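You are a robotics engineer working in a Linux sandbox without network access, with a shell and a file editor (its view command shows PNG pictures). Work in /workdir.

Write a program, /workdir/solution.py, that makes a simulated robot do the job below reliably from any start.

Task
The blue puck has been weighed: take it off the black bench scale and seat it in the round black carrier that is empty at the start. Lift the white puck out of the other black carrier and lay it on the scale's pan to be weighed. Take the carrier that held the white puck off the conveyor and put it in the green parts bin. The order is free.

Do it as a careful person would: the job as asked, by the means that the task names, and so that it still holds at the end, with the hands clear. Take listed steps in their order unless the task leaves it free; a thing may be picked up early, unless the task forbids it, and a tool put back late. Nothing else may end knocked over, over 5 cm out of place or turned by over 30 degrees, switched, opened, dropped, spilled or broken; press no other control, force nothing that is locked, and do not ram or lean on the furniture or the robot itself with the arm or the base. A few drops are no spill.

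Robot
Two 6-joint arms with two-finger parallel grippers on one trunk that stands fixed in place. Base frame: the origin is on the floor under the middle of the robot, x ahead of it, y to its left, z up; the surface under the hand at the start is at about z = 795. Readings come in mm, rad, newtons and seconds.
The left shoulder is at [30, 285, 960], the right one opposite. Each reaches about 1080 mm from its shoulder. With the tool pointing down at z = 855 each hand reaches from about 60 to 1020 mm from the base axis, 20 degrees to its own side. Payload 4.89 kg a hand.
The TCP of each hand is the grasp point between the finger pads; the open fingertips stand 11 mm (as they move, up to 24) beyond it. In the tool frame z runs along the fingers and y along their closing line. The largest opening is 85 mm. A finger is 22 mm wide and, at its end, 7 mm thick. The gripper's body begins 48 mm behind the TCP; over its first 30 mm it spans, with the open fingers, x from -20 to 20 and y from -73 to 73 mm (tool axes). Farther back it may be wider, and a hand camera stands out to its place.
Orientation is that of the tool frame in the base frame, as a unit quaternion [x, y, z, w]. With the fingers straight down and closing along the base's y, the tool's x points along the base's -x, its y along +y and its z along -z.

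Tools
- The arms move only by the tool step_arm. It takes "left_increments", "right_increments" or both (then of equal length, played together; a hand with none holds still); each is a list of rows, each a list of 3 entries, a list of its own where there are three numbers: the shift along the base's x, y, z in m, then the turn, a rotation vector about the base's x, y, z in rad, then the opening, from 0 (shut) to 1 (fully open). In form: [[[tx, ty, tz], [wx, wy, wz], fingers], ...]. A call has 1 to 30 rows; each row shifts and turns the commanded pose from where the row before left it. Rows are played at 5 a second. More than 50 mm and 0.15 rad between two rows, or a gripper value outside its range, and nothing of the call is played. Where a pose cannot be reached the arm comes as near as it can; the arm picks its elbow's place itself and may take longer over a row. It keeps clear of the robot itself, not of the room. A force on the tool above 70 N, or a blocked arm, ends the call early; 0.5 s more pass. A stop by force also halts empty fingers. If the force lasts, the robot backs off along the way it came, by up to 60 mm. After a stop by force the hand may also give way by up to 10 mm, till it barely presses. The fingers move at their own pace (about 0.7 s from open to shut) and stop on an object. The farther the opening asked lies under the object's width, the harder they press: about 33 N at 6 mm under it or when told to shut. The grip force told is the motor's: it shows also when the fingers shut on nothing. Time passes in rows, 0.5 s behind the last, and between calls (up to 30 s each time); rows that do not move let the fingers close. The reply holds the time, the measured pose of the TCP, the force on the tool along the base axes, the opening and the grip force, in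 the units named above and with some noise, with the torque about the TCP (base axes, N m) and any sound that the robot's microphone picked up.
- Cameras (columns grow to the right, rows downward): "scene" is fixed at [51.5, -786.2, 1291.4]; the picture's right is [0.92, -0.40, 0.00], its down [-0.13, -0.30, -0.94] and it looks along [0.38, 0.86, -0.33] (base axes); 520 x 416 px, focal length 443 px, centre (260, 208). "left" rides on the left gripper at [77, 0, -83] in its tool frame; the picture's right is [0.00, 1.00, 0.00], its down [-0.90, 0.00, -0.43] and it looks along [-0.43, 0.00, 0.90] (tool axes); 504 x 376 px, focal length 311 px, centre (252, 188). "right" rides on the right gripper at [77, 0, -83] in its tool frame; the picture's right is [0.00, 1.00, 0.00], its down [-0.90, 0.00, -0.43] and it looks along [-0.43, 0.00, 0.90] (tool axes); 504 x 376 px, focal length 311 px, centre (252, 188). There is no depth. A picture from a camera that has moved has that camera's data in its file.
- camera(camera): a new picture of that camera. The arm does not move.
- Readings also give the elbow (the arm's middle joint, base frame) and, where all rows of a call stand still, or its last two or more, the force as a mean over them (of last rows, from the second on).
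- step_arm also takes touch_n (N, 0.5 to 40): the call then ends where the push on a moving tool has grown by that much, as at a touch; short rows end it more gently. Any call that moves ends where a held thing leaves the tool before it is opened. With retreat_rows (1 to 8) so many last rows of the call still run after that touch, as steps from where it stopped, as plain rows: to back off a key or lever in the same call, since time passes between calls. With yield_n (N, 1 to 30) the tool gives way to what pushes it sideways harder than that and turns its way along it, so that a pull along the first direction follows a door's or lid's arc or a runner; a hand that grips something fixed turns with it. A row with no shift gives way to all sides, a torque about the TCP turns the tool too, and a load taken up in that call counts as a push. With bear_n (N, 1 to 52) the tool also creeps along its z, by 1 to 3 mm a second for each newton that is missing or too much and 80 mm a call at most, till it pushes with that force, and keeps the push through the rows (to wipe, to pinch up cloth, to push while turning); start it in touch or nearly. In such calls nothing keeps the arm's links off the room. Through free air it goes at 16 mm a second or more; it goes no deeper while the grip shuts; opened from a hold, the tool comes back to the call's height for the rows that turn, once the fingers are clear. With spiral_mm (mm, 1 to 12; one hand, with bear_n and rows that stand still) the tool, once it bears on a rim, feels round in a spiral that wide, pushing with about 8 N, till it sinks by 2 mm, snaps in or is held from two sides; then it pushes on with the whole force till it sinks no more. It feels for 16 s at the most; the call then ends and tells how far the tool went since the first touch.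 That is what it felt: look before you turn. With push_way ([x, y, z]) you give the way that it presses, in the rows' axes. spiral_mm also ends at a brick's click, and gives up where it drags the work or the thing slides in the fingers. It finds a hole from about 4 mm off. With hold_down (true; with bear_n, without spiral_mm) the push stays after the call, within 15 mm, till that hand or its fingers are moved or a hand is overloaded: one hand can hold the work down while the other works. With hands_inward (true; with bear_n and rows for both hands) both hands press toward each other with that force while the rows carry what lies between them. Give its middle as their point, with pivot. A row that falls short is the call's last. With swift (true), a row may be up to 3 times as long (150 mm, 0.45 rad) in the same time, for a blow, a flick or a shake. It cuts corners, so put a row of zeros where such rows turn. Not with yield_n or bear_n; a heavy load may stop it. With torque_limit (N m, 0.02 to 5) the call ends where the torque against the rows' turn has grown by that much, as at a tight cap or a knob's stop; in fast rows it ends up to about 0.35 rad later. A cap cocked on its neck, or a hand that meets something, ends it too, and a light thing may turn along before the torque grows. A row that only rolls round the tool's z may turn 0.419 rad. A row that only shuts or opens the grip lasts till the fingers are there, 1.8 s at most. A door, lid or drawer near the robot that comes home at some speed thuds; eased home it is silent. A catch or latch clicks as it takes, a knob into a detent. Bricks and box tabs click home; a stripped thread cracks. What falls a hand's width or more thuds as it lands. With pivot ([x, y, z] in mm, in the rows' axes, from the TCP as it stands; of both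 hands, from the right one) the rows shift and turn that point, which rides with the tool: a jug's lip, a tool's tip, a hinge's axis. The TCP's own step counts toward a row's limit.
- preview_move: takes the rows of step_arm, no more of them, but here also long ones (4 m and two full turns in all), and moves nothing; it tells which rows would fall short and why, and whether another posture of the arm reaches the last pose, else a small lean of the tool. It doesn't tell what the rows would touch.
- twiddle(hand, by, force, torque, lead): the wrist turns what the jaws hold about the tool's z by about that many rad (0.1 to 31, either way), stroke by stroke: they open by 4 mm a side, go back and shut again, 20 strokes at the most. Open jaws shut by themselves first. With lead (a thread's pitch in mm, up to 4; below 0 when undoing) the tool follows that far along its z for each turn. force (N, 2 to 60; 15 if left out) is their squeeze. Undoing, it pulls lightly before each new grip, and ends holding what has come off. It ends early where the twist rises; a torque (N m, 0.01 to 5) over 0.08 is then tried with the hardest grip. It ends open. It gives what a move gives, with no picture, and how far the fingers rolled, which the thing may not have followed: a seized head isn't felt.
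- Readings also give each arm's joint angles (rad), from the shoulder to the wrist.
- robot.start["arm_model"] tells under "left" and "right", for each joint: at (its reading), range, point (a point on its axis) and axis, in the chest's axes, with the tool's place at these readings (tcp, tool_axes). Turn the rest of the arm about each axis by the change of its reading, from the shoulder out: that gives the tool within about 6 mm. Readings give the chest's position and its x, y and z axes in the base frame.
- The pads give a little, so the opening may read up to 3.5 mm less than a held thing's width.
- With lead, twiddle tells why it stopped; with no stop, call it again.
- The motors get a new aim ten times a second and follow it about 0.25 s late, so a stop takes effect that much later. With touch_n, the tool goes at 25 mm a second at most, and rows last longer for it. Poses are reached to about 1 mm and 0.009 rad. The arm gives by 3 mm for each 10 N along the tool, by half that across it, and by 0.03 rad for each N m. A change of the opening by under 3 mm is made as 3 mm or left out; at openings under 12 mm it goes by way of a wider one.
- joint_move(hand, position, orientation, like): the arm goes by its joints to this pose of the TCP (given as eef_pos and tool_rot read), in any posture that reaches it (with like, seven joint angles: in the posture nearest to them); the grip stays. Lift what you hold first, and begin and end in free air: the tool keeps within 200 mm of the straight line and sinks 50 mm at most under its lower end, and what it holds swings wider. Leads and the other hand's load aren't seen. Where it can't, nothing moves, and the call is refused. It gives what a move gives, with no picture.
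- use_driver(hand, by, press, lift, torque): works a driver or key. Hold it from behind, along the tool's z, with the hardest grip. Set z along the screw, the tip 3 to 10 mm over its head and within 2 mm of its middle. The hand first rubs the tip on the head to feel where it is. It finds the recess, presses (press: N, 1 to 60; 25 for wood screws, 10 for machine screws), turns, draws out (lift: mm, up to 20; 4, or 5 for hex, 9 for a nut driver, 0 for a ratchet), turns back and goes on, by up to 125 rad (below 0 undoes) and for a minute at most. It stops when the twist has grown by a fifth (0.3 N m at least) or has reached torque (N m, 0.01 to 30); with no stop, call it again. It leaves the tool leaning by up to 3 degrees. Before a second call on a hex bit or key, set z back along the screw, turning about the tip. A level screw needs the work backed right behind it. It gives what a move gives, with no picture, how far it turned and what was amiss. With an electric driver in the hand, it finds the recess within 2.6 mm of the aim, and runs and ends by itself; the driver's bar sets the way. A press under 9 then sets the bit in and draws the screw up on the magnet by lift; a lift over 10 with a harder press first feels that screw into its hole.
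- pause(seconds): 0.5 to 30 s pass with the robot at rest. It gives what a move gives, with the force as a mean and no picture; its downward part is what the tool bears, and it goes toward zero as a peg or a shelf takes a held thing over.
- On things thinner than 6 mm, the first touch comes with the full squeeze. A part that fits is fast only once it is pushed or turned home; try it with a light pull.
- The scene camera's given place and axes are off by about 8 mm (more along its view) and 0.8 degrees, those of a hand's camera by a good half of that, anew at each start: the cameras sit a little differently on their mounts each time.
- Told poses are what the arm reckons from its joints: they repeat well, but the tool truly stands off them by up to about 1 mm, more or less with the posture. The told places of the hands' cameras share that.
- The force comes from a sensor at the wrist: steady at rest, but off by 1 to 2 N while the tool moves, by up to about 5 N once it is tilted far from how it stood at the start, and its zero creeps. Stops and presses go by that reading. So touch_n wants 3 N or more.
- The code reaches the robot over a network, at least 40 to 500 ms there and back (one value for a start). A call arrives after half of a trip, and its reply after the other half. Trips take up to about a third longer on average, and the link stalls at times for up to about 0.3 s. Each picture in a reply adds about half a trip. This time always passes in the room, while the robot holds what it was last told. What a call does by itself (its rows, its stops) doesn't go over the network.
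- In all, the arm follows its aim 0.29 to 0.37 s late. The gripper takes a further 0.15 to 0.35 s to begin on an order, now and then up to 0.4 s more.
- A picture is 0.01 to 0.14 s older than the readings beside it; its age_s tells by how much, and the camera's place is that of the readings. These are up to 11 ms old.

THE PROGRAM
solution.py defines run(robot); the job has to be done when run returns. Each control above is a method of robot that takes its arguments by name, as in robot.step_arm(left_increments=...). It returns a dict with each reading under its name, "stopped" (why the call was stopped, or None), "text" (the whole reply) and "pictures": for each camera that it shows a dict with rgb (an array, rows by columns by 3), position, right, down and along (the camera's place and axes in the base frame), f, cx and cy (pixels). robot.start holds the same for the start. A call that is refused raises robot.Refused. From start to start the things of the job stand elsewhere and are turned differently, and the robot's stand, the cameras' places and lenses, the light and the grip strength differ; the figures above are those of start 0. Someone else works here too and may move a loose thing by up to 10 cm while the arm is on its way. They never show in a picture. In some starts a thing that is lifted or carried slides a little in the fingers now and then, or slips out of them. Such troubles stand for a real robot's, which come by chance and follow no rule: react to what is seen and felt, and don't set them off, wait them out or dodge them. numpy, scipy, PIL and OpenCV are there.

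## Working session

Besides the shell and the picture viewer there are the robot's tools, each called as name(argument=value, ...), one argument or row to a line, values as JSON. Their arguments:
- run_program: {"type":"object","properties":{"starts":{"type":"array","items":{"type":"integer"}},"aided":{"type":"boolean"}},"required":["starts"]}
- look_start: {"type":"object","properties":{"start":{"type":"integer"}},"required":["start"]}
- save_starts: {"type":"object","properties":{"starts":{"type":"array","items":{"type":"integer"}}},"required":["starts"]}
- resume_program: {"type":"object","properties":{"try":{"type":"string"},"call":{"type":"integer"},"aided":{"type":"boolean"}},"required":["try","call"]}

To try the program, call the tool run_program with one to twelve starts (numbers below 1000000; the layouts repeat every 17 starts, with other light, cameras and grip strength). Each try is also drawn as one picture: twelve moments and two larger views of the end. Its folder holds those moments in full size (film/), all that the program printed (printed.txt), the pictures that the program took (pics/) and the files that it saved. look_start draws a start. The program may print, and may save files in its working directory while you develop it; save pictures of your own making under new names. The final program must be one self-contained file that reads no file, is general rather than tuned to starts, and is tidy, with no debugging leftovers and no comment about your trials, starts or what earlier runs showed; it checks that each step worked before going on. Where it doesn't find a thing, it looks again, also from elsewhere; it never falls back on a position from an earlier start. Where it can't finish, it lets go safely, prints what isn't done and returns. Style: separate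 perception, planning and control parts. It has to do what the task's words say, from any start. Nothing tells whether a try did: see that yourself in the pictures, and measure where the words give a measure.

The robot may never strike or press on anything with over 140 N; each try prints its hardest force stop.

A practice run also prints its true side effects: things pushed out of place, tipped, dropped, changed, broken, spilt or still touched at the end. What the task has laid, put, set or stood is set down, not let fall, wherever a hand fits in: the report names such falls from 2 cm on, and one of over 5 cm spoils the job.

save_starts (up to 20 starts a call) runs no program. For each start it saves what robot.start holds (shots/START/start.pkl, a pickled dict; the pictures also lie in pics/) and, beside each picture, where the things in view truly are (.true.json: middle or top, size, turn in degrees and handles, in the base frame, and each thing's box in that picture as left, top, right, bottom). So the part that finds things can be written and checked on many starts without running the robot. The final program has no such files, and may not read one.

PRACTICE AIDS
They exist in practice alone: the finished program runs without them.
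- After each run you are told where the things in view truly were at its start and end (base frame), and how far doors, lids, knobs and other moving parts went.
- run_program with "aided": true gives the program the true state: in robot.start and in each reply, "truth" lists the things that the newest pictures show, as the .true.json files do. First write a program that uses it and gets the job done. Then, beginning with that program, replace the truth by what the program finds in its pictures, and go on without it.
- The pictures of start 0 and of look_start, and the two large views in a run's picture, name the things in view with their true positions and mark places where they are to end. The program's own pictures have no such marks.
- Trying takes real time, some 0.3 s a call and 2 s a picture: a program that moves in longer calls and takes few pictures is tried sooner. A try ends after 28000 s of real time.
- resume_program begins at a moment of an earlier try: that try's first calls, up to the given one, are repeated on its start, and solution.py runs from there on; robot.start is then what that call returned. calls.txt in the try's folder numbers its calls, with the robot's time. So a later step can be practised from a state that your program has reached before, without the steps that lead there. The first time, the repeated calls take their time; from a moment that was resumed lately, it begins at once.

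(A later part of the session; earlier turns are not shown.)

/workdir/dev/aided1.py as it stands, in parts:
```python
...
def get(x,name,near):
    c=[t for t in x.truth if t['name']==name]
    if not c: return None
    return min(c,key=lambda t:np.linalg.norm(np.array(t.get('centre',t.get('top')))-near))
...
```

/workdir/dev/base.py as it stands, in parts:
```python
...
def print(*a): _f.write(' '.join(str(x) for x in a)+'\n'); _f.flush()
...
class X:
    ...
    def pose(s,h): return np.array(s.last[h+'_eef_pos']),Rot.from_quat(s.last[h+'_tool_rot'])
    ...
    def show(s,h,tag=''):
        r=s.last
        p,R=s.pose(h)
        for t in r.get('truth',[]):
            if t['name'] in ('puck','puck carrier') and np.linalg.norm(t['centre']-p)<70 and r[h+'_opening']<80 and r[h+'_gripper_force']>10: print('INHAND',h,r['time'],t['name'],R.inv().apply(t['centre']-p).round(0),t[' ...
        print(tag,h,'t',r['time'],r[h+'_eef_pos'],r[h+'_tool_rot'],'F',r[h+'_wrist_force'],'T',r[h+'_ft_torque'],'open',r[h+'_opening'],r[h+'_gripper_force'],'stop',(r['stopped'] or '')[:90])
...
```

```bash
cd /workdir
cat > dev/c.py <<'E'
import pickle,glob,numpy as np
from scipy.spatial.transform import Rotation as Rot
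for run in ['005_start4','005_start5','005_start10']:
  for h in ['left','right']:
    o=[];w=[]
    for f in sorted(glob.glob(f'runs/{run}/p*_{h}.pkl')):
        r=pickle.load(open(f,'rb')); p=r['pictures'][h]; R=Rot.from_quat(r[h+'_tool_rot'])
        o.append(R.inv().apply(p['position']-r[h+'_eef_pos']))
        w.append((R.inv()*Rot.from_matrix(np.column_stack([p['right'],p['down'],p['along']]))).as_rotvec())
    print(run,h,np.mean(o,0).round(2),np.std(o,0).round(2),np.mean(w,0).round(4),np.std(w,0).round(4))
    if run=='005_start4': print(np.round(o,1).tolist())
E
python3 dev/c.py
```

```text
005_start4 left [ 7.699e+01  6.000e-02 -8.381e+01] [0.2  0.36 0.35] [-0.3485 -0.3472  1.5441] [0.0017 0.002  0.0006]
[[76.9, 0.0, -84.2], [77.2, 0.8, -83.2], [76.7, -0.2, -83.8], [77.1, 0.2, -84.0], [77.2, 0.3, -84.1], [76.9, -0.0, -84.2], [76.8, 0.2, -83.8], [76.6, -0.5, -83.7], [77.3, -0.6, -84.1], [77.3, 0.5, -83.3], [76.9, 0.3, -83.0], [77.0, -0.1, -83.6], [76.8, 0.2, -84.0], [77.2, -0.1, -84.0], [77.0, -0.1, -83.8], [76.8, -0.3, -83.9], [77.2, 0.4, -84.2]]
005_start4 right [ 77.88   1.15 -83.17] [0.24 0.25 0.23] [-0.3487 -0.3477  1.5441] [0.002  0.0018 0.0004]
[[77.8, 1.6, -83.1], [78.2, 1.2, -83.1], [77.5, 0.7, -83.1], [78.1, 1.1, -83.3], [77.9, 1.2, -83.1], [77.6, 1.4, -83.1], [77.9, 1.1, -83.7], [78.1, 1.2, -82.9]]
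005_start5 left [ 76.82  -0.21 -83.94] [0.25 0.26 0.38] [-0.3501 -0.3465  1.5408] [0.001  0.0021 0.0007]
005_start5 right [ 78.35  -0.58 -83.31] [0.09 0.16 0.33] [-0.3497 -0.3464  1.5413] [0.0008 0.0008 0.0005]
005_start10 left [ 80.56  -0.31 -81.94] [0.28 0.24 0.4 ] [-0.3481 -0.3498  1.5426] [0.0011 0.0013 0.0009]
005_start10 right [ 77.28  -1.33 -83.24] [0.24 0.25 0.21] [-0.349  -0.3513  1.542 ] [0.0013 0.0012 0.0002]
```

```bash
cd /workdir; mkdir -p src; cat > src/0_head.py <<'E'
"""Seat the blue puck, lay the white puck on the scale, and bin the carrier that held it.

Lengths are in mm and angles in rad, in the robot's base frame unless a name says otherwise.
The parts are: dimensions and geometry, perception, planning, control, and the job itself.
"""
from dataclasses import dataclass, replace
from functools import cached_property

import cv2
import numpy as np
from scipy.optimize import minimize
from scipy.spatial.transform import Rotation

# ======================================================================================
# Dimensions and geometry
# ======================================================================================

TABLE_Z = 795.0
UP = np.array([0.0, 0.0, 1.0])

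RECESS_RADIUS, RECESS_DEPTH = 39.5, 5.0
SCALE_LENGTH, SCALE_WIDTH, SCALE_HEIGHT = 220.0, 170.0, 18.0
PAN_OFFSET, PAN_HALF_WIDTH = 18.0, 70.0      # the pan's middle lies away from the display
DISPLAY_OFFSET = 86.0
BIN_LENGTH, BIN_WIDTH, BIN_HEIGHT = 235.0, 150.0, 125.0
BIN_WALL, BIN_FLOOR, BIN_FRONT_HEIGHT = 7.0, 4.0, 65.0
BELT_WIDTH = 200.0

FULL_OPENING = 85.0
PAD_HALF_WIDTH, PAD_THICKNESS, PAD_LENGTH = 11.0, 7.0, 37.5


@dataclass(frozen=True)
class Kind:
    """A sort of round thing, and the picture channel in which it stands out."""
    name: str
    radius: float
    height: float
    channel: str


BLUE_PUCK = Kind("blue puck", 38.0, 19.0, "blueness")
WHITE_PUCK = Kind("white puck", 38.0, 19.0, "brightness")
CARRIER = Kind("carrier", 50.0, 13.0, "darkness")


@dataclass(frozen=True)
class Pose:
    """A frame: its origin, and its axes as the columns of a matrix."""
    origin: np.ndarray
    axes: np.ndarray

    def to_outer(self, points):
        return np.asarray(points) @ self.axes.T + self.origin

    def to_inner(self, points):
        return (np.asarray(points) - self.origin) @ self.axes

    def __matmul__(self, inner):
        return Pose(self.to_outer(inner.origin), self.axes @ inner.axes)

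    def inverse(self):
        return Pose(-self.origin @ self.axes, self.axes.T)

    def shifted(self, shift):
        return Pose(self.origin + shift, self.axes)

    def at_height(self, z):
        return self.shifted(UP * (z - self.origin[2]))


@dataclass(frozen=True)
class Disc:
    """A puck or carrier; support is the share of its outline that the picture bears out."""
    kind: Kind
    centre: np.ndarray
    normal: np.ndarray
    support: float = 0.0

    @property
    def tilt(self):
        return float(np.arccos(min(1.0, abs(self.normal[2]))))

    @property
    def lowest(self):
        return (self.centre[2] - self.kind.height / 2 * np.cos(self.tilt)
                - self.kind.radius * np.sin(self.tilt))

    def carried_by(self, pose):
        return replace(self, centre=pose.to_outer(self.centre), normal=pose.axes @ self.normal)

    def circle(self, radius, lift, count=72):
        """Points of a circle about the disc's axis, lift above its middle."""
        angles = np.arange(count) * 2 * np.pi / count
        flat = np.column_stack([radius * np.cos(angles), radius * np.sin(angles),
                                np.full(count, lift)])
        return flat @ turn_between(UP, self.normal).T + self.centre


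def turn(vector):
    return Rotation.from_rotvec(vector).as_matrix()


def turn_vector(matrix):
    return Rotation.from_matrix(matrix).as_rotvec()


def turn_between(source, target):
    """The least turn that takes one unit vector to another."""
    axis = np.cross(source, target)
    sine = np.linalg.norm(axis)
    return np.eye(3) if sine < 1e-9 else turn(axis / sine * np.arctan2(sine, source @ target))


def unit(vectors):
    return vectors / np.maximum(np.linalg.norm(vectors, axis=-1, keepdims=True), 1e-9)


def heading(angle):
    return np.array([np.cos(angle), np.sin(angle), 0.0])


def flat_distance(a, b):
    return float(np.linalg.norm((a - b)[:2]))


def on_table(x, y, yaw):
    return Pose(np.array([x, y, TABLE_Z]), turn(UP * yaw))


def box_corners(xs, ys, zs):
    return np.array([[x, y, z] for x in xs for y in ys for z in zs], float)


def fingertip_reach(opening):
    """How far the fingertips stand beyond the TCP: they swing on 57.5 mm links."""
    return float(np.sqrt(57.5 ** 2 - (opening / 2 - 5.5) ** 2) - 33.0)

E
cat > src/1_perception.py <<'E'

# ======================================================================================
# Perception
# ======================================================================================

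def camera_pose(picture):
    axes = np.column_stack([picture["right"], picture["down"], picture["along"]])
    return Pose(np.array(picture["position"], float), Rotation.from_matrix(axes).as_matrix())


class View:
    """A hand camera's picture, with the pose of the tool and the camera's place on it."""

    def __init__(self, picture, tool, mount, opening):
        self.picture, self.tool, self.opening = picture, tool, opening
        self.camera = tool @ mount
        self.focal = picture["f"]
        self.middle = np.array([picture["cx"], picture["cy"]]) - 0.5
        self.rgb = cv2.GaussianBlur(picture["rgb"].astype(np.float32), (0, 0), 0.7)
        self.hidden = np.zeros(self.rgb.shape[:2], np.uint8)
        tip, half = fingertip_reach(opening), opening / 2
        for side in (-1, 1):
            for xs, ys, zs in (((-12, 12), (half - 1, half + 15), (tip - 39, tip + 1)),
                               ((-19, 19), (half - 2, half + 42), (tip - 62, tip - 38))):
                self.hide(tool.to_outer(box_corners(xs, side * np.array(ys), zs)))

    @cached_property
    def brightness(self):
        return self.rgb.mean(axis=2)

    @cached_property
    def darkness(self):
        return -self.brightness

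    @cached_property
    def balanced(self):
        """The colours with the camera's cast taken out, as judged from pale, greyish areas."""
        pixels = self.rgb[::4, ::4].reshape(-1, 3)
        low, high = pixels.min(axis=1), pixels.max(axis=1)
        grey = pixels[(low > 60) & (high < 250) & (high - low < 0.2 * high)]
        if len(grey) < 200:
            return self.rgb
        return self.rgb / np.median(grey / grey.mean(axis=1, keepdims=True), axis=0)

    @cached_property
    def blueness(self):
        return self.balanced[..., 2] - self.balanced[..., 0]

    @cached_property
    def greenness(self):
        red, green, blue = np.moveaxis(self.balanced, 2, 0)
        return (green - np.maximum(red, blue)) / (green + 15)

    def project(self, points):
        seen = self.camera.to_inner(points)
        return self.middle + self.focal * seen[..., :2] / np.maximum(seen[..., 2:], 5.0)

    def onto_level(self, pixels, z):
        """Where the rays of these pixels meet the level plane at z."""
        slopes = (np.asarray(pixels, float) - self.middle) / self.focal
        rays = np.concatenate([slopes, np.ones_like(slopes[..., :1])], -1) @ self.camera.axes.T
        depth = (self.camera.origin[2] - z) / np.maximum(-rays[..., 2:], 0.5)
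        return self.camera.origin + rays * depth

    def hide(self, points):
        """Mark what lies behind the convex body with these corners as not seen."""
        cv2.fillConvexPoly(self.hidden, cv2.convexHull(self.project(points).round().astype(np.int32)), 1)

    def hide_disc(self, disc, margin=1.5):
        radius, half = disc.kind.radius + margin, disc.kind.height / 2
        self.hide(np.vstack([disc.circle(radius, half), disc.circle(radius, -half)]))

    def shows(self, pixels):
        rows, columns = self.hidden.shape
        inside = np.all((pixels >= 2) & (pixels <= [columns - 3, rows - 3]), axis=-1)
        return inside & (sample(self.hidden, pixels) == 0)

    def level_at(self, channel, points):
        """The median of a channel over those of the points that are in view, or NaN."""
        pixels = self.project(points)
        values = sample(getattr(self, channel), pixels)[self.shows(pixels)]
        return float(np.median(values)) if len(values) else np.nan

    def from_above(self, channel, z, cell):
        """The channel's slopes redrawn on the level plane at z, and each cell's place."""
        rows, columns = self.hidden.shape
        corners = self.onto_level([[0, 0], [columns, 0], [0, rows], [columns, rows]], z)
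        low, high = corners.min(axis=0), corners.max(axis=0)
        xs, ys = np.meshgrid(np.arange(low[0], high[0], cell), np.arange(low[1], high[1], cell))
        places = np.stack([xs, ys, np.full_like(xs, z)], axis=-1)
        pixels = self.project(places)
        blur = 0.4 * cell * self.focal / (self.camera.origin[2] - z)
        image = sample(cv2.GaussianBlur(getattr(self, channel), (0, 0), blur), pixels)
        image = cv2.GaussianBlur(image, (0, 0), 0.8)
        shown = cv2.erode(self.shows(pixels).astype(np.uint8), np.ones((3, 3), np.uint8))
        slopes = np.stack([cv2.Sobel(image, -1, 1, 0), cv2.Sobel(image, -1, 0, 1)], axis=-1) / 8
        slopes *= (shown / (np.linalg.norm(slopes, axis=-1) + 2.0))[..., None]
        return slopes, places


def sample(image, pixels):
    grid = np.asarray(pixels, np.float32).reshape(len(pixels), -1, 2)
    values = cv2.remap(image, grid, None, cv2.INTER_LINEAR, borderMode=cv2.BORDER_REPLICATE)
    return values.reshape(np.shape(pixels)[:-1])


def edge_slopes(image, pixels, normals, reach):
    """How steeply the image falls along each normal, at half-pixel offsets within reach."""
    offsets = np.arange(-reach - 1, reach + 1.01, 0.5)
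    lines = pixels[:, None] + offsets[:, None] * normals[:, None]
    sideways = normals[:, None, ::-1] * [1.5, -1.5]
    profile = sum(sample(image, lines + k * sideways) for k in (-1, 0, 1)) / 3
    return offsets[1:-1], profile[:, :-2] - profile[:, 2:]


def steepest(offsets, slopes):
    """The offset and steepness of each line's best edge; nearer edges are preferred."""
    nearness = 1 - 0.4 * (offsets / offsets[-1]) ** 2
    peaks = (slopes[:, 1:-1] >= slopes[:, :-2]) & (slopes[:, 1:-1] >= slopes[:, 2:])
    best = np.argmax(np.where(peaks, (slopes * nearness)[:, 1:-1], 0), axis=1) + 1
    rows = np.arange(len(slopes))
    before, top, after = (slopes[rows, best + k] for k in (-1, 0, 1))
    nudge = np.clip(0.5 * (before - after) / np.minimum(before - 2 * top + after, -1e-6), -0.5, 0.5)
    return offsets[best] + 0.5 * nudge, top * peaks[rows, best - 1]


def fit_edges(start, spread, outline, slopes_along, reaches):
    """Move a model's outline onto the edges in a picture.

    outline(values) gives the model's pixels, their outward normals and which of them are in
    view; spread says how far each value may be expected to lie from its start.
    Returns the values and the share of the outline in view that lies on an edge.
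    """
    start, spread = np.asarray(start, float), np.asarray(spread, float)
    values, support = start.copy(), 0.0
    for reach in reaches:
        pixels, normals, shown = outline(values)
        if shown.sum() < 16:
            return values, 0.0
        moved = [outline(values + step)[0] - pixels for step in np.diag(spread * 1e-3)]
        jacobian = np.column_stack([np.sum(m * normals, axis=1)[shown] * 1e3 for m in moved])
        offsets, steepness = steepest(*slopes_along(pixels[shown], normals[shown], reach))
        clear = np.clip(steepness / max(0.5 * np.median(steepness), 2.0), 0, 1) ** 2
        step = np.zeros(len(values))
        for width in (reach, reach / 2, reach / 4, reach / 4):
            weights = clear / (1 + ((offsets - jacobian @ step) / width) ** 2) ** 2
            step = np.linalg.solve(jacobian.T * weights @ jacobian + np.eye(len(values)),
                                   jacobian.T * weights @ offsets - (values - start) / spread)
        values = values + step * spread
        support = float(np.mean((np.abs(offsets - jacobian @ step) < 1.3) & (steepness > 1.5)))
    return values, support


def slopes_in(image):
    return lambda pixels, normals, reach: edge_slopes(image, pixels, normals, reach)


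# ---- Pucks and carriers ---------------------------------------------------------------

def disc_outline(view, disc):
    """Both face circles in the picture; those points count as shown that bound the disc."""
    radius, half = disc.kind.radius - 0.2, disc.kind.height / 2 - 0.5
    circles = [view.project(disc.circle(radius, lift)) for lift in (half, -half)]
    normals = []
    for circle in circles:
        across = unit(np.roll(circle, -1, axis=0) - np.roll(circle, 1, axis=0))[:, ::-1] * [1, -1]
        normals.append(across * np.sign(np.sum(across * (circle - circle.mean(axis=0)))))
    top_bounds = np.sum((circles[0] - circles[1]) * normals[0], axis=1) >= 0
    pixels = np.vstack(circles)
    return pixels, np.vstack(normals), np.concatenate([top_bounds, ~top_bounds]) & view.shows(pixels)


def fit_disc(view, guess, slack, tilt_slack=0.03):
    """Fit a disc that lies within about slack of the guess to its outline in the picture."""
    def disc_at(values):
        return replace(guess, centre=values[:3], normal=turn([*values[3:], 0]) @ guess.normal)

    scale = view.focal / np.linalg.norm(guess.centre - view.camera.origin)
    reach = max(4.0, round(slack * scale))
    values, support = fit_edges([*guess.centre, 0, 0], [15, 15, 15, tilt_slack, tilt_slack],
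                                lambda values: disc_outline(view, disc_at(values)),
                                slopes_in(getattr(view, guess.kind.channel)),
                                (reach, reach, max(3.0, reach // 2), 3.0, 2.0, 2.0))
    return replace(disc_at(values), support=support)


def match_outline(slopes, points, normals):
    """For each cell, how well the slopes around it fall outward across this outline."""
    size = int(np.abs(points).max()) + 2
    kernel = np.zeros((2 * size + 1, 2 * size + 1, 2), np.float32)
    cells = np.round(points).astype(int) + size
    np.add.at(kernel, (cells[:, 1], cells[:, 0]), -normals / len(points))
    return sum(cv2.filter2D(slopes[..., k], -1, kernel[..., k], borderType=cv2.BORDER_CONSTANT)
               for k in (0, 1))


def circle_guesses(view, kind, lowest, highest):
    """Places between two heights where a level circle of the kind's size shows, best first."""
    normals = np.array([heading(a)[:2] for a in np.linspace(0, 2 * np.pi, 200, endpoint=False)])
    cell, found = kind.radius / 14, []
    camera_z = view.camera.origin[2]
    z = lowest
    while z < min(highest, camera_z - 70):
        slopes, places = view.from_above(kind.channel, z, cell)
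        score = match_outline(slopes, normals * kind.radius / cell, normals)
        peaks = (score >= cv2.dilate(score, np.ones((9, 9), np.uint8))) & (score > 0.27)
        found += zip(score[peaks], places[peaks])
        z += 0.05 * (camera_z - z)
    guesses = []
    for _, place in sorted(found, key=lambda item: -item[0]):
        ray = unit(place - view.camera.origin)
        if all(np.linalg.norm(np.cross(other - view.camera.origin, ray)) > 12 for other in guesses):
            guesses.append(place)
    return guesses[:8]


def looks_like(view, disc):
    """Whether the disc's top has the colour of its kind."""
    radius, half = disc.kind.radius, disc.kind.height / 2
    face = np.vstack([disc.circle(radius * share, half) for share in (0.2, 0.5, 0.75)])
    if disc.kind is CARRIER:
        rim = view.level_at("brightness", disc.circle(radius - 4, half))
        return rim < 0.75 * view.level_at("brightness", disc.circle(radius + 12, -half))
    brightness = view.level_at("brightness", face)
    blue = view.level_at("blueness", face) / (brightness + 10)
    if disc.kind is BLUE_PUCK:
        return blue > 0.4
    spread = [view.level_at("brightness", part) for part in np.array_split(face, 18)]
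    return (abs(blue) < 0.15 and brightness > np.percentile(view.brightness, 50)
            and np.nanmin(spread + [brightness]) > 0.55 * brightness)


def find_discs(view, kind, lowest=TABLE_Z, highest=TABLE_Z + 230):
    """All discs of a kind that the picture shows between two heights, the surest first."""
    discs = []
    for place in circle_guesses(view, kind, lowest, highest):
        disc = fit_disc(view, Disc(kind, place, UP), slack=7)
        if disc.support < 0.85:
            leaning = fit_disc(view, disc, slack=7, tilt_slack=0.3)
            disc = leaning if leaning.support > disc.support + 0.1 else disc
        shown = disc_outline(view, disc)[2].sum() / 72
        margin = 8 + 0.04 * (view.camera.origin[2] - disc.centre[2])
        if (disc.support > 0.6 and disc.support * shown > 0.4 and looks_like(view, disc)
                and lowest - margin < disc.lowest < highest):
            discs.append(disc)
    discs.sort(key=lambda disc: -disc.support)
    return [disc for i, disc in enumerate(discs)
            if all(flat_distance(disc.centre, other.centre) > kind.radius for other in discs[:i])]

E
cat > dev/lib.py <<'E'
import sys,glob,pickle,json,numpy as np,cv2,types
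def load(parts=None):
    src=''.join(open(f).read() for f in sorted(glob.glob('/workdir/src/[0-8]*.py')))
    m=types.ModuleType('sol'); sys.modules['sol']=m; exec(compile(src,'sol','exec'),m.__dict__); return m
S=load()
from scipy.spatial.transform import Rotation as Rot
def rec(f):
    r=pickle.load(open(f,'rb')); h=f[:-4].split('_')[-1]; return r,h,r['pictures'][h]
def toolpose(r,h): return S.Pose(np.array(r[h+'_eef_pos']),Rot.from_quat(r[h+'_tool_rot']).as_matrix())
def told_mount(run,h):
    ms=[]
    for f in sorted(glob.glob(f'{run}/p*_{h}.pkl')):
        r,h,p=rec(f); ms.append(toolpose(r,h).inverse()@S.camera_pose(p))
    return S.Pose(np.median([m.origin for m in ms],0),Rot.from_matrix([m.axes for m in ms]).mean().as_matrix())
def view(f,told,mount):
    r,h,p=rec(f); return S.View(p,S.camera_pose(p)@told.inverse(),mount,r[h+'_opening']),r
def truth_discs(r):
    out=[];n=0
    for t in r.get('truth',[]):
        if t['name']=='puck': out.append(('puck',np.array(t['centre'],float),t['tilt'],t))
        if t['name']=='puck carrier': out.append(('carrier',np.array(t['centre'],float),t['tilt'],t))
    return out
def draw(v,discs,tag=''):
    im=v.picture['rgb'][:,:,::-1].copy(); im[v.hidden>0]=im[v.hidden>0]//2+np.array([40,0,40],np.uint8)
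    for d in discs:
        px,n,sh=S.disc_outline(v,d)
        for q in px[sh]: cv2.circle(im,tuple(np.round(q).astype(int).tolist()),1,{'blue puck':(0,255,255),'white puck':(0,0,255),'carrier':(0,255,0)}[d.kind.name],-1)
    cv2.putText(im,tag,(5,18),0,0.5,(0,255,255),2); return im
def sheet(ims,cols=3,name='/workdir/dev/z.png',k=1):
    ims=list(ims)
    while len(ims)%cols: ims.append(ims[0]*0)
    im=np.vstack([np.hstack(ims[i:i+cols]) for i in range(0,len(ims),cols)])
    cv2.imwrite(name,cv2.resize(im,None,fx=k,fy=k,interpolation=cv2.INTER_AREA if k<1 else cv2.INTER_CUBIC))
E
cat > dev/truemount.py <<'E'
from lib import *
from scipy.optimize import least_squares
import os
out={}
for run in sorted(glob.glob('/workdir/runs/00[45]_start*')):
  for h in ['left','right']:
    told=told_mount(run,h); x=np.zeros(6)
    M=lambda x: S.Pose(told.origin+x[:3],S.turn(x[3:])@told.axes)
    for it,slack in enumerate([9,3]):
        obs=[]
        for f in sorted(glob.glob(f'{run}/p*_{h}.pkl')):
            v,r=view(f,told,M(x))
            if r[h+'_opening']<80 and r[h+'_gripper_force']>5: continue
            T=truth_discs(r)
            for nm,c,tilt,t in T:
                if tilt: continue
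                kinds=[S.CARRIER] if nm=='carrier' else [S.BLUE_PUCK,S.WHITE_PUCK]
                if sum(np.linalg.norm(c2[:2]-c[:2])<20 for _,c2,_,_ in T)>1 and (nm=='puck' or c[2]<900): continue
                c=c.copy(); c[2]=np.mean(t['foot_top_z'])
                for k in kinds:
                    d=S.fit_disc(v,S.Disc(k,c,S.UP),slack,0.003)
                    px,n,sh=S.disc_outline(v,d)
                    if d.support>0.7 and sh.sum()>50 and S.looks_like(v,d): obs.append((v,S.Disc(k,c,S.UP),px[sh],n[sh],sh,d))
        def res(x):
            o=[x[:3]/5,x[3:]/0.01]
            for v,d,px,n,sh,_ in obs:
                v.camera=v.tool@M(x); dist=np.linalg.norm(d.centre-v.camera.origin)
                e=np.sum((S.disc_outline(v,d)[0][sh]-px)*n,1)*dist/311
                o.append(e/0.5/4)
            return np.concatenate(o)
        s=least_squares(res,x,x_scale=[1,1,1,.003,.003,.003],loss='soft_l1'); x=s.x
    out[run.split('/')[-1],h]=(told.origin,told.axes,M(x).origin,M(x).axes)
    print(run.split('/')[-1],h,len(obs),x[:3].round(1),np.degrees(x[3:]).round(2),'rms mm',(np.sqrt(np.mean(s.fun[6:]**2))*2).round(2))
pickle.dump(out,open('/workdir/dev/mounts.pkl','wb'))
E
cd dev; time python3 truemount.py
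```

```text
004_start0 left 4 [ 1.7 -0.1 -7.7] [-0.41  0.14  0.21] rms mm 0.48
004_start0 right 5 [ 4.1 -2.3 -5.2] [ 0.18  0.57 -0.03] rms mm 0.37
004_start1 left 8 [ 2.6  3.8 -4.8] [-0.27  0.07 -0.08] rms mm 0.46
004_start1 right 6 [ 4.7  2.  -4.4] [-0.25 -0.13 -0.15] rms mm 0.3
004_start2 left 10 [ 0.9  3.8 -0.1] [ 0.26  0.02 -0.13] rms mm 0.47
004_start2 right 6 [-1.2  3.4 -4.5] [0.2  0.09 0.26] rms mm 0.14
005_start10 left 7 [-11.9  -0.6   1.5] [0.15 0.15 0.01] rms mm 0.45
005_start10 right 6 [-4.3  5.2  2.6] [-0.53 -0.11 -0.08] rms mm 0.27
005_start3 left 9 [ 3.9  0.7 -8.6] [0.28 0.18 0.22] rms mm 0.3
005_start3 right 5 [ 4.   1.5 -0.9] [-0.1   0.55 -0.13] rms mm 0.23
005_start4 left 9 [-6.5 -2.8  4.8] [ 0.41 -0.52 -0.25] rms mm 0.41
005_start4 right 5 [-2.6 -1.   0.5] [-0.08  0.03 -0.29] rms mm 0.18
005_start5 left 8 [4.1 2.2 4.6] [0.11 0.06 0.34] rms mm 0.48
005_start5 right 4 [ 0.3 -2.9 -6.5] [-0.63 -0.03 -0.35] rms mm 0.18
005_start6 left 10 [1.1 2.9 6.5] [0.18 0.04 0.2 ] rms mm 0.29
005_start6 right 4 [-5.7 -6.8  1.8] [ 0.05  0.38 -0.1 ] rms mm 0.21
005_start7 left 8 [-1.4 -1.4 -4.8] [-0.24  0.   -0.05] rms mm 0.28
005_start7 right 5 [-5.1  3.5 -5.4] [0.33 0.17 0.33] rms mm 0.3
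005_start8 left 9 [ 7.  -2.6  1.2] [-0.22  0.46 -0.15] rms mm 0.52
005_start8 right 3 [-8.3  0.3  0.3] [ 0.11 -0.19  0.01] rms mm 0.11
005_start9 left 7 [-0.4 -1.  -8.6] [ 0.4  -0.27  0.34] rms mm 0.58
005_start9 right 4 [-0.2 -3.9 -6.6] [-0.06 -0.1   0.01] rms mm 0.16
real	0m17.261s
user	0m16.530s
sys	0m0.601s
```

```bash
cd /workdir/dev; cat > fing.py <<'E'
from lib import *
M=pickle.load(open('mounts.pkl','rb'))
ims=[]
for run,h,n in [('005_start4','right',2),('005_start6','right',2),('005_start10','left',10),('005_start3','left',10)]:
    a=M[run,h]; told=S.Pose(a[0],a[1]); m=S.Pose(a[2],a[3])
    v,r=view(f'/workdir/runs/{run}/p{n:02d}_{h}.pkl',told,m)
    im=(255*(v.picture['rgb'][:,:,::-1]/255.)**0.6).astype(np.uint8); k=3
    im=cv2.resize(im,None,fx=k,fy=k,interpolation=cv2.INTER_CUBIC)
    hh=v.opening/2
    for s in (-1,1):
        C=S.box_corners((-11,11),(s*hh,s*(hh+7)),(11,-26.5)); P=(v.project(v.tool.to_outer(C))+.5)*k-.5
        for i in range(8):
            for j in range(i):
                if bin(i^j).count('1')==1: cv2.line(im,tuple(P[i].round().astype(int).tolist()),tuple(P[j].round().astype(int).tolist()),(0,0,255),1)
    ims.append(np.hstack([im[205*k:,50*k:190*k],im[205*k:,320*k:460*k]]))
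sheet(ims,2)
E
python3 fing.py
```

```text
(no output)
```

View /workdir/dev/z.png

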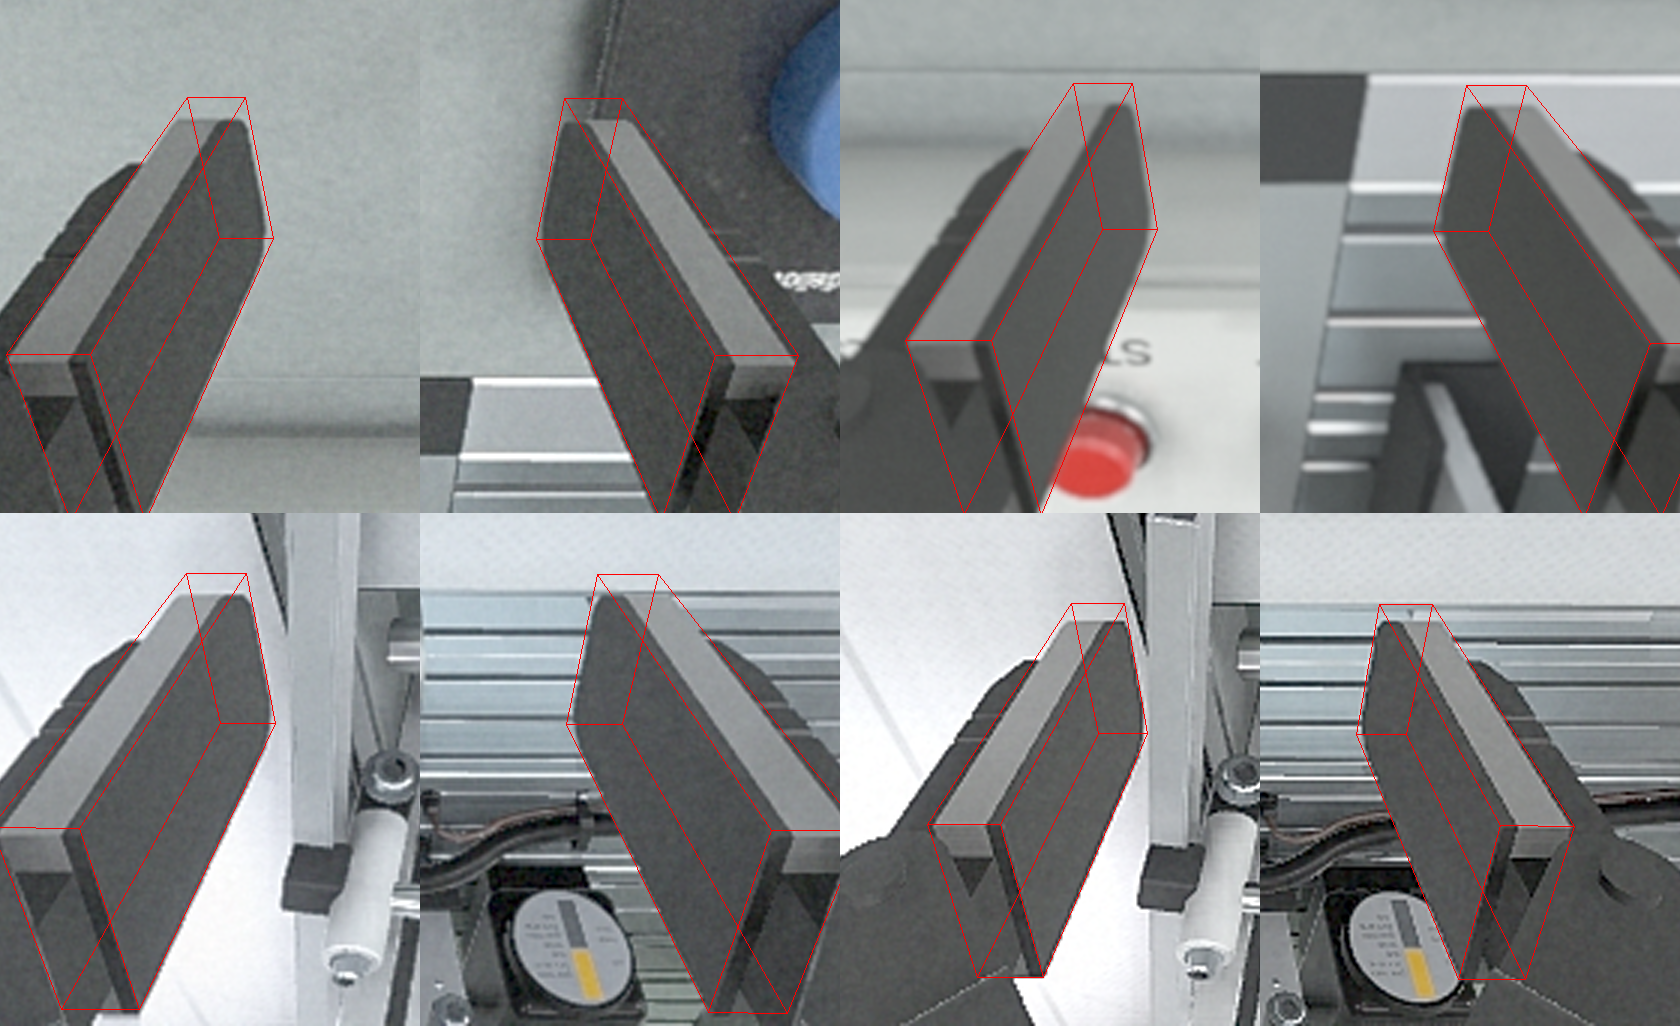

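```bash
cd /workdir && ls -la . src dev runs && cat src/0_head.py
```

```text
.:
total 40
drwxr-xr-x  8 agent agent 4096 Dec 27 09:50 .
drwxr-xr-x 22 root  root  4096 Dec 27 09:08 ..
drwxr-xr-x  2 agent agent 4096 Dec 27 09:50 dev
drwxr-xr-x  2 agent agent 4096 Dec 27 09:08 pics
drwxr-xr-x 16 agent agent 4096 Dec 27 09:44 runs
drwxr-xr-x 19 agent agent 4096 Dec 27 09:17 shots
-rw-r--r--  1 agent agent 3513 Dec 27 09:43 solution.py
drwxr-xr-x  2 agent agent 4096 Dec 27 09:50 src
drwxr-xr-x  3 agent agent 4096 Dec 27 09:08 start0

dev:
total 17288
drwxr-xr-x 2 agent agent    4096 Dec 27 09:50 .
drwxr-xr-x 8 agent agent    4096 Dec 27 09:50 ..
-rw-r--r-- 1 agent agent    6270 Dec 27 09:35 aided1.py
-rw-r--r-- 1 agent agent    2589 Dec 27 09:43 base.py
-rw-r--r-- 1 agent agent     504 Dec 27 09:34 brief.py
-rw-r--r-- 1 agent agent     659 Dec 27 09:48 c.py
-rw-r--r-- 1 agent agent     762 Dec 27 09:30 f.py
-rw-r--r-- 1 agent agent     884 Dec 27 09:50 fing.py
-rw-r--r-- 1 agent agent    1124 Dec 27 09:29 geom.py
-rw-r--r-- 1 agent agent    1906 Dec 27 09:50 lib.py
-rw-r--r-- 1 agent agent 2755388 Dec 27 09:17 m_a1.png
-rw-r--r-- 1 agent agent 2879390 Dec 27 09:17 m_a2.png
-rw-r--r-- 1 agent agent 2893070 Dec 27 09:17 m_b1.png
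-rw-r--r-- 1 agent agent 2588572 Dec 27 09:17 m_b2.png
-rw-r--r-- 1 agent agent 2650890 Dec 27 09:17 m_c1.png
-rw-r--r-- 1 agent agent 1887198 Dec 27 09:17 m_c2.png
-rw-r--r-- 1 agent agent     630 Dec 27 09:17 mont.py
-rw-r--r-- 1 agent agent    7527 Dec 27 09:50 mounts.pkl
-rw-r--r-- 1 agent agent     711 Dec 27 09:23 mp.py
-rw-r--r-- 1 agent agent     782 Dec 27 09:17 overview.py
-rw-r--r-- 1 agent agent    1084 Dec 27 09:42 top.py
-rw-r--r-- 1 agent agent     849 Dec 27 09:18 tri.py
-rw-r--r-- 1 agent agent    1784 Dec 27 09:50 truemount.py
-rw-r--r-- 1 agent agent 1953910 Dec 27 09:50 z.png
-rw-r--r-- 1 agent agent     440 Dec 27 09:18 z.py

runs:
total 64
drwxr-xr-x 16 agent agent 4096 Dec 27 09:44 .
drwxr-xr-x  8 agent agent 4096 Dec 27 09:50 ..
drwxr-xr-x  4 agent agent 4096 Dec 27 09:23 002_start15
drwxr-xr-x  4 agent agent 4096 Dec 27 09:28 003_start15
drwxr-xr-x  4 agent agent 4096 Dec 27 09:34 004_start0
drwxr-xr-x  4 agent agent 4096 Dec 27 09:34 004_start1
drwxr-xr-x  4 agent agent 4096 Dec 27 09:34 004_start2
drwxr-xr-x  4 agent agent 4096 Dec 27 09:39 005_start10
drwxr-xr-x  4 agent agent 4096 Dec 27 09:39 005_start3
drwxr-xr-x  4 agent agent 4096 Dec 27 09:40 005_start4
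drwxr-xr-x  4 agent agent 4096 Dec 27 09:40 005_start5
drwxr-xr-x  4 agent agent 4096 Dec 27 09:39 005_start6
drwxr-xr-x  4 agent agent 4096 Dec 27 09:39 005_start7
drwxr-xr-x  4 agent agent 4096 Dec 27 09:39 005_start8
drwxr-xr-x  4 agent agent 4096 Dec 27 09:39 005_start9
drwxr-xr-x  4 agent agent 4096 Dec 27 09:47 006_start6

src:
total 32
drwxr-xr-x 2 agent agent  4096 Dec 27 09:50 .
drwxr-xr-x 8 agent agent  4096 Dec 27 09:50 ..
-rw-r--r-- 1 agent agent  4253 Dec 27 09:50 0_head.py
-rw-r--r-- 1 agent agent 12541 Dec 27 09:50 1_perception.py
"""Seat the blue puck, lay the white puck on the scale, and bin the carrier that held it.

Lengths are in mm and angles in rad, in the robot's base frame unless a name says otherwise.
The parts are: dimensions and geometry, perception, planning, control, and the job itself.
"""
from dataclasses import dataclass, replace
from functools import cached_property

import cv2
import numpy as np
from scipy.optimize import minimize
from scipy.spatial.transform import Rotation

# ======================================================================================
# Dimensions and geometry
# ======================================================================================

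TABLE_Z = 795.0
UP = np.array([0.0, 0.0, 1.0])

RECESS_RADIUS, RECESS_DEPTH = 39.5, 5.0
SCALE_LENGTH, SCALE_WIDTH, SCALE_HEIGHT = 220.0, 170.0, 18.0
PAN_OFFSET, PAN_HALF_WIDTH = 18.0, 70.0      # the pan's middle lies away from the display
DISPLAY_OFFSET = 86.0
BIN_LENGTH, BIN_WIDTH, BIN_HEIGHT = 235.0, 150.0, 125.0
BIN_WALL, BIN_FLOOR, BIN_FRONT_HEIGHT = 7.0, 4.0, 65.0
BELT_WIDTH = 200.0

FULL_OPENING = 85.0
PAD_HALF_WIDTH, PAD_THICKNESS, PAD_LENGTH = 11.0, 7.0, 37.5


@dataclass(frozen=True)
class Kind:
    """A sort of round thing, and the picture channel in which it stands out."""
    name: str
    radius: float
    height: float
    channel: str


BLUE_PUCK = Kind("blue puck", 38.0, 19.0, "blueness")
WHITE_PUCK = Kind("white puck", 38.0, 19.0, "brightness")
CARRIER = Kind("carrier", 50.0, 13.0, "darkness")


@dataclass(frozen=True)
class Pose:
    """A frame: its origin, and its axes as the columns of a matrix."""
    origin: np.ndarray
    axes: np.ndarray

    def to_outer(self, points):
        return np.asarray(points) @ self.axes.T + self.origin

    def to_inner(self, points):
        return (np.asarray(points) - self.origin) @ self.axes

    def __matmul__(self, inner):
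        return Pose(self.to_outer(inner.origin), self.axes @ inner.axes)

    def inverse(self):
        return Pose(-self.origin @ self.axes, self.axes.T)

    def shifted(self, shift):
        return Pose(self.origin + shift, self.axes)

    def at_height(self, z):
        return self.shifted(UP * (z - self.origin[2]))


@dataclass(frozen=True)
class Disc:
    """A puck or carrier; support is the share of its outline that the picture bears out."""
    kind: Kind
    centre: np.ndarray
    normal: np.ndarray
    support: float = 0.0

    @property
    def tilt(self):
        return float(np.arccos(min(1.0, abs(self.normal[2]))))

    @property
    def lowest(self):
        return (self.centre[2] - self.kind.height / 2 * np.cos(self.tilt)
                - self.kind.radius * np.sin(self.tilt))

    def carried_by(self, pose):
        return replace(self, centre=pose.to_outer(self.centre), normal=pose.axes @ self.normal)

    def circle(self, radius, lift, count=72):
        """Points of a circle about the disc's axis, lift above its middle."""
        angles = np.arange(count) * 2 * np.pi / count
        flat = np.column_stack([radius * np.cos(angles), radius * np.sin(angles),
                                np.full(count, lift)])
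        return flat @ turn_between(UP, self.normal).T + self.centre


def turn(vector):
    return Rotation.from_rotvec(vector).as_matrix()


def turn_vector(matrix):
    return Rotation.from_matrix(matrix).as_rotvec()


def turn_between(source, target):
    """The least turn that takes one unit vector to another."""
    axis = np.cross(source, target)
    sine = np.linalg.norm(axis)
    return np.eye(3) if sine < 1e-9 else turn(axis / sine * np.arctan2(sine, source @ target))


def unit(vectors):
    return vectors / np.maximum(np.linalg.norm(vectors, axis=-1, keepdims=True), 1e-9)


def heading(angle):
    return np.array([np.cos(angle), np.sin(angle), 0.0])


def flat_distance(a, b):
    return float(np.linalg.norm((a - b)[:2]))


def on_table(x, y, yaw):
    return Pose(np.array([x, y, TABLE_Z]), turn(UP * yaw))


def box_corners(xs, ys, zs):
    return np.array([[x, y, z] for x in xs for y in ys for z in zs], float)


def fingertip_reach(opening):
    """How far the fingertips stand beyond the TCP: they swing on 57.5 mm links."""
    return float(np.sqrt(57.5 ** 2 - (opening / 2 - 5.5) ** 2) - 33.0)
```

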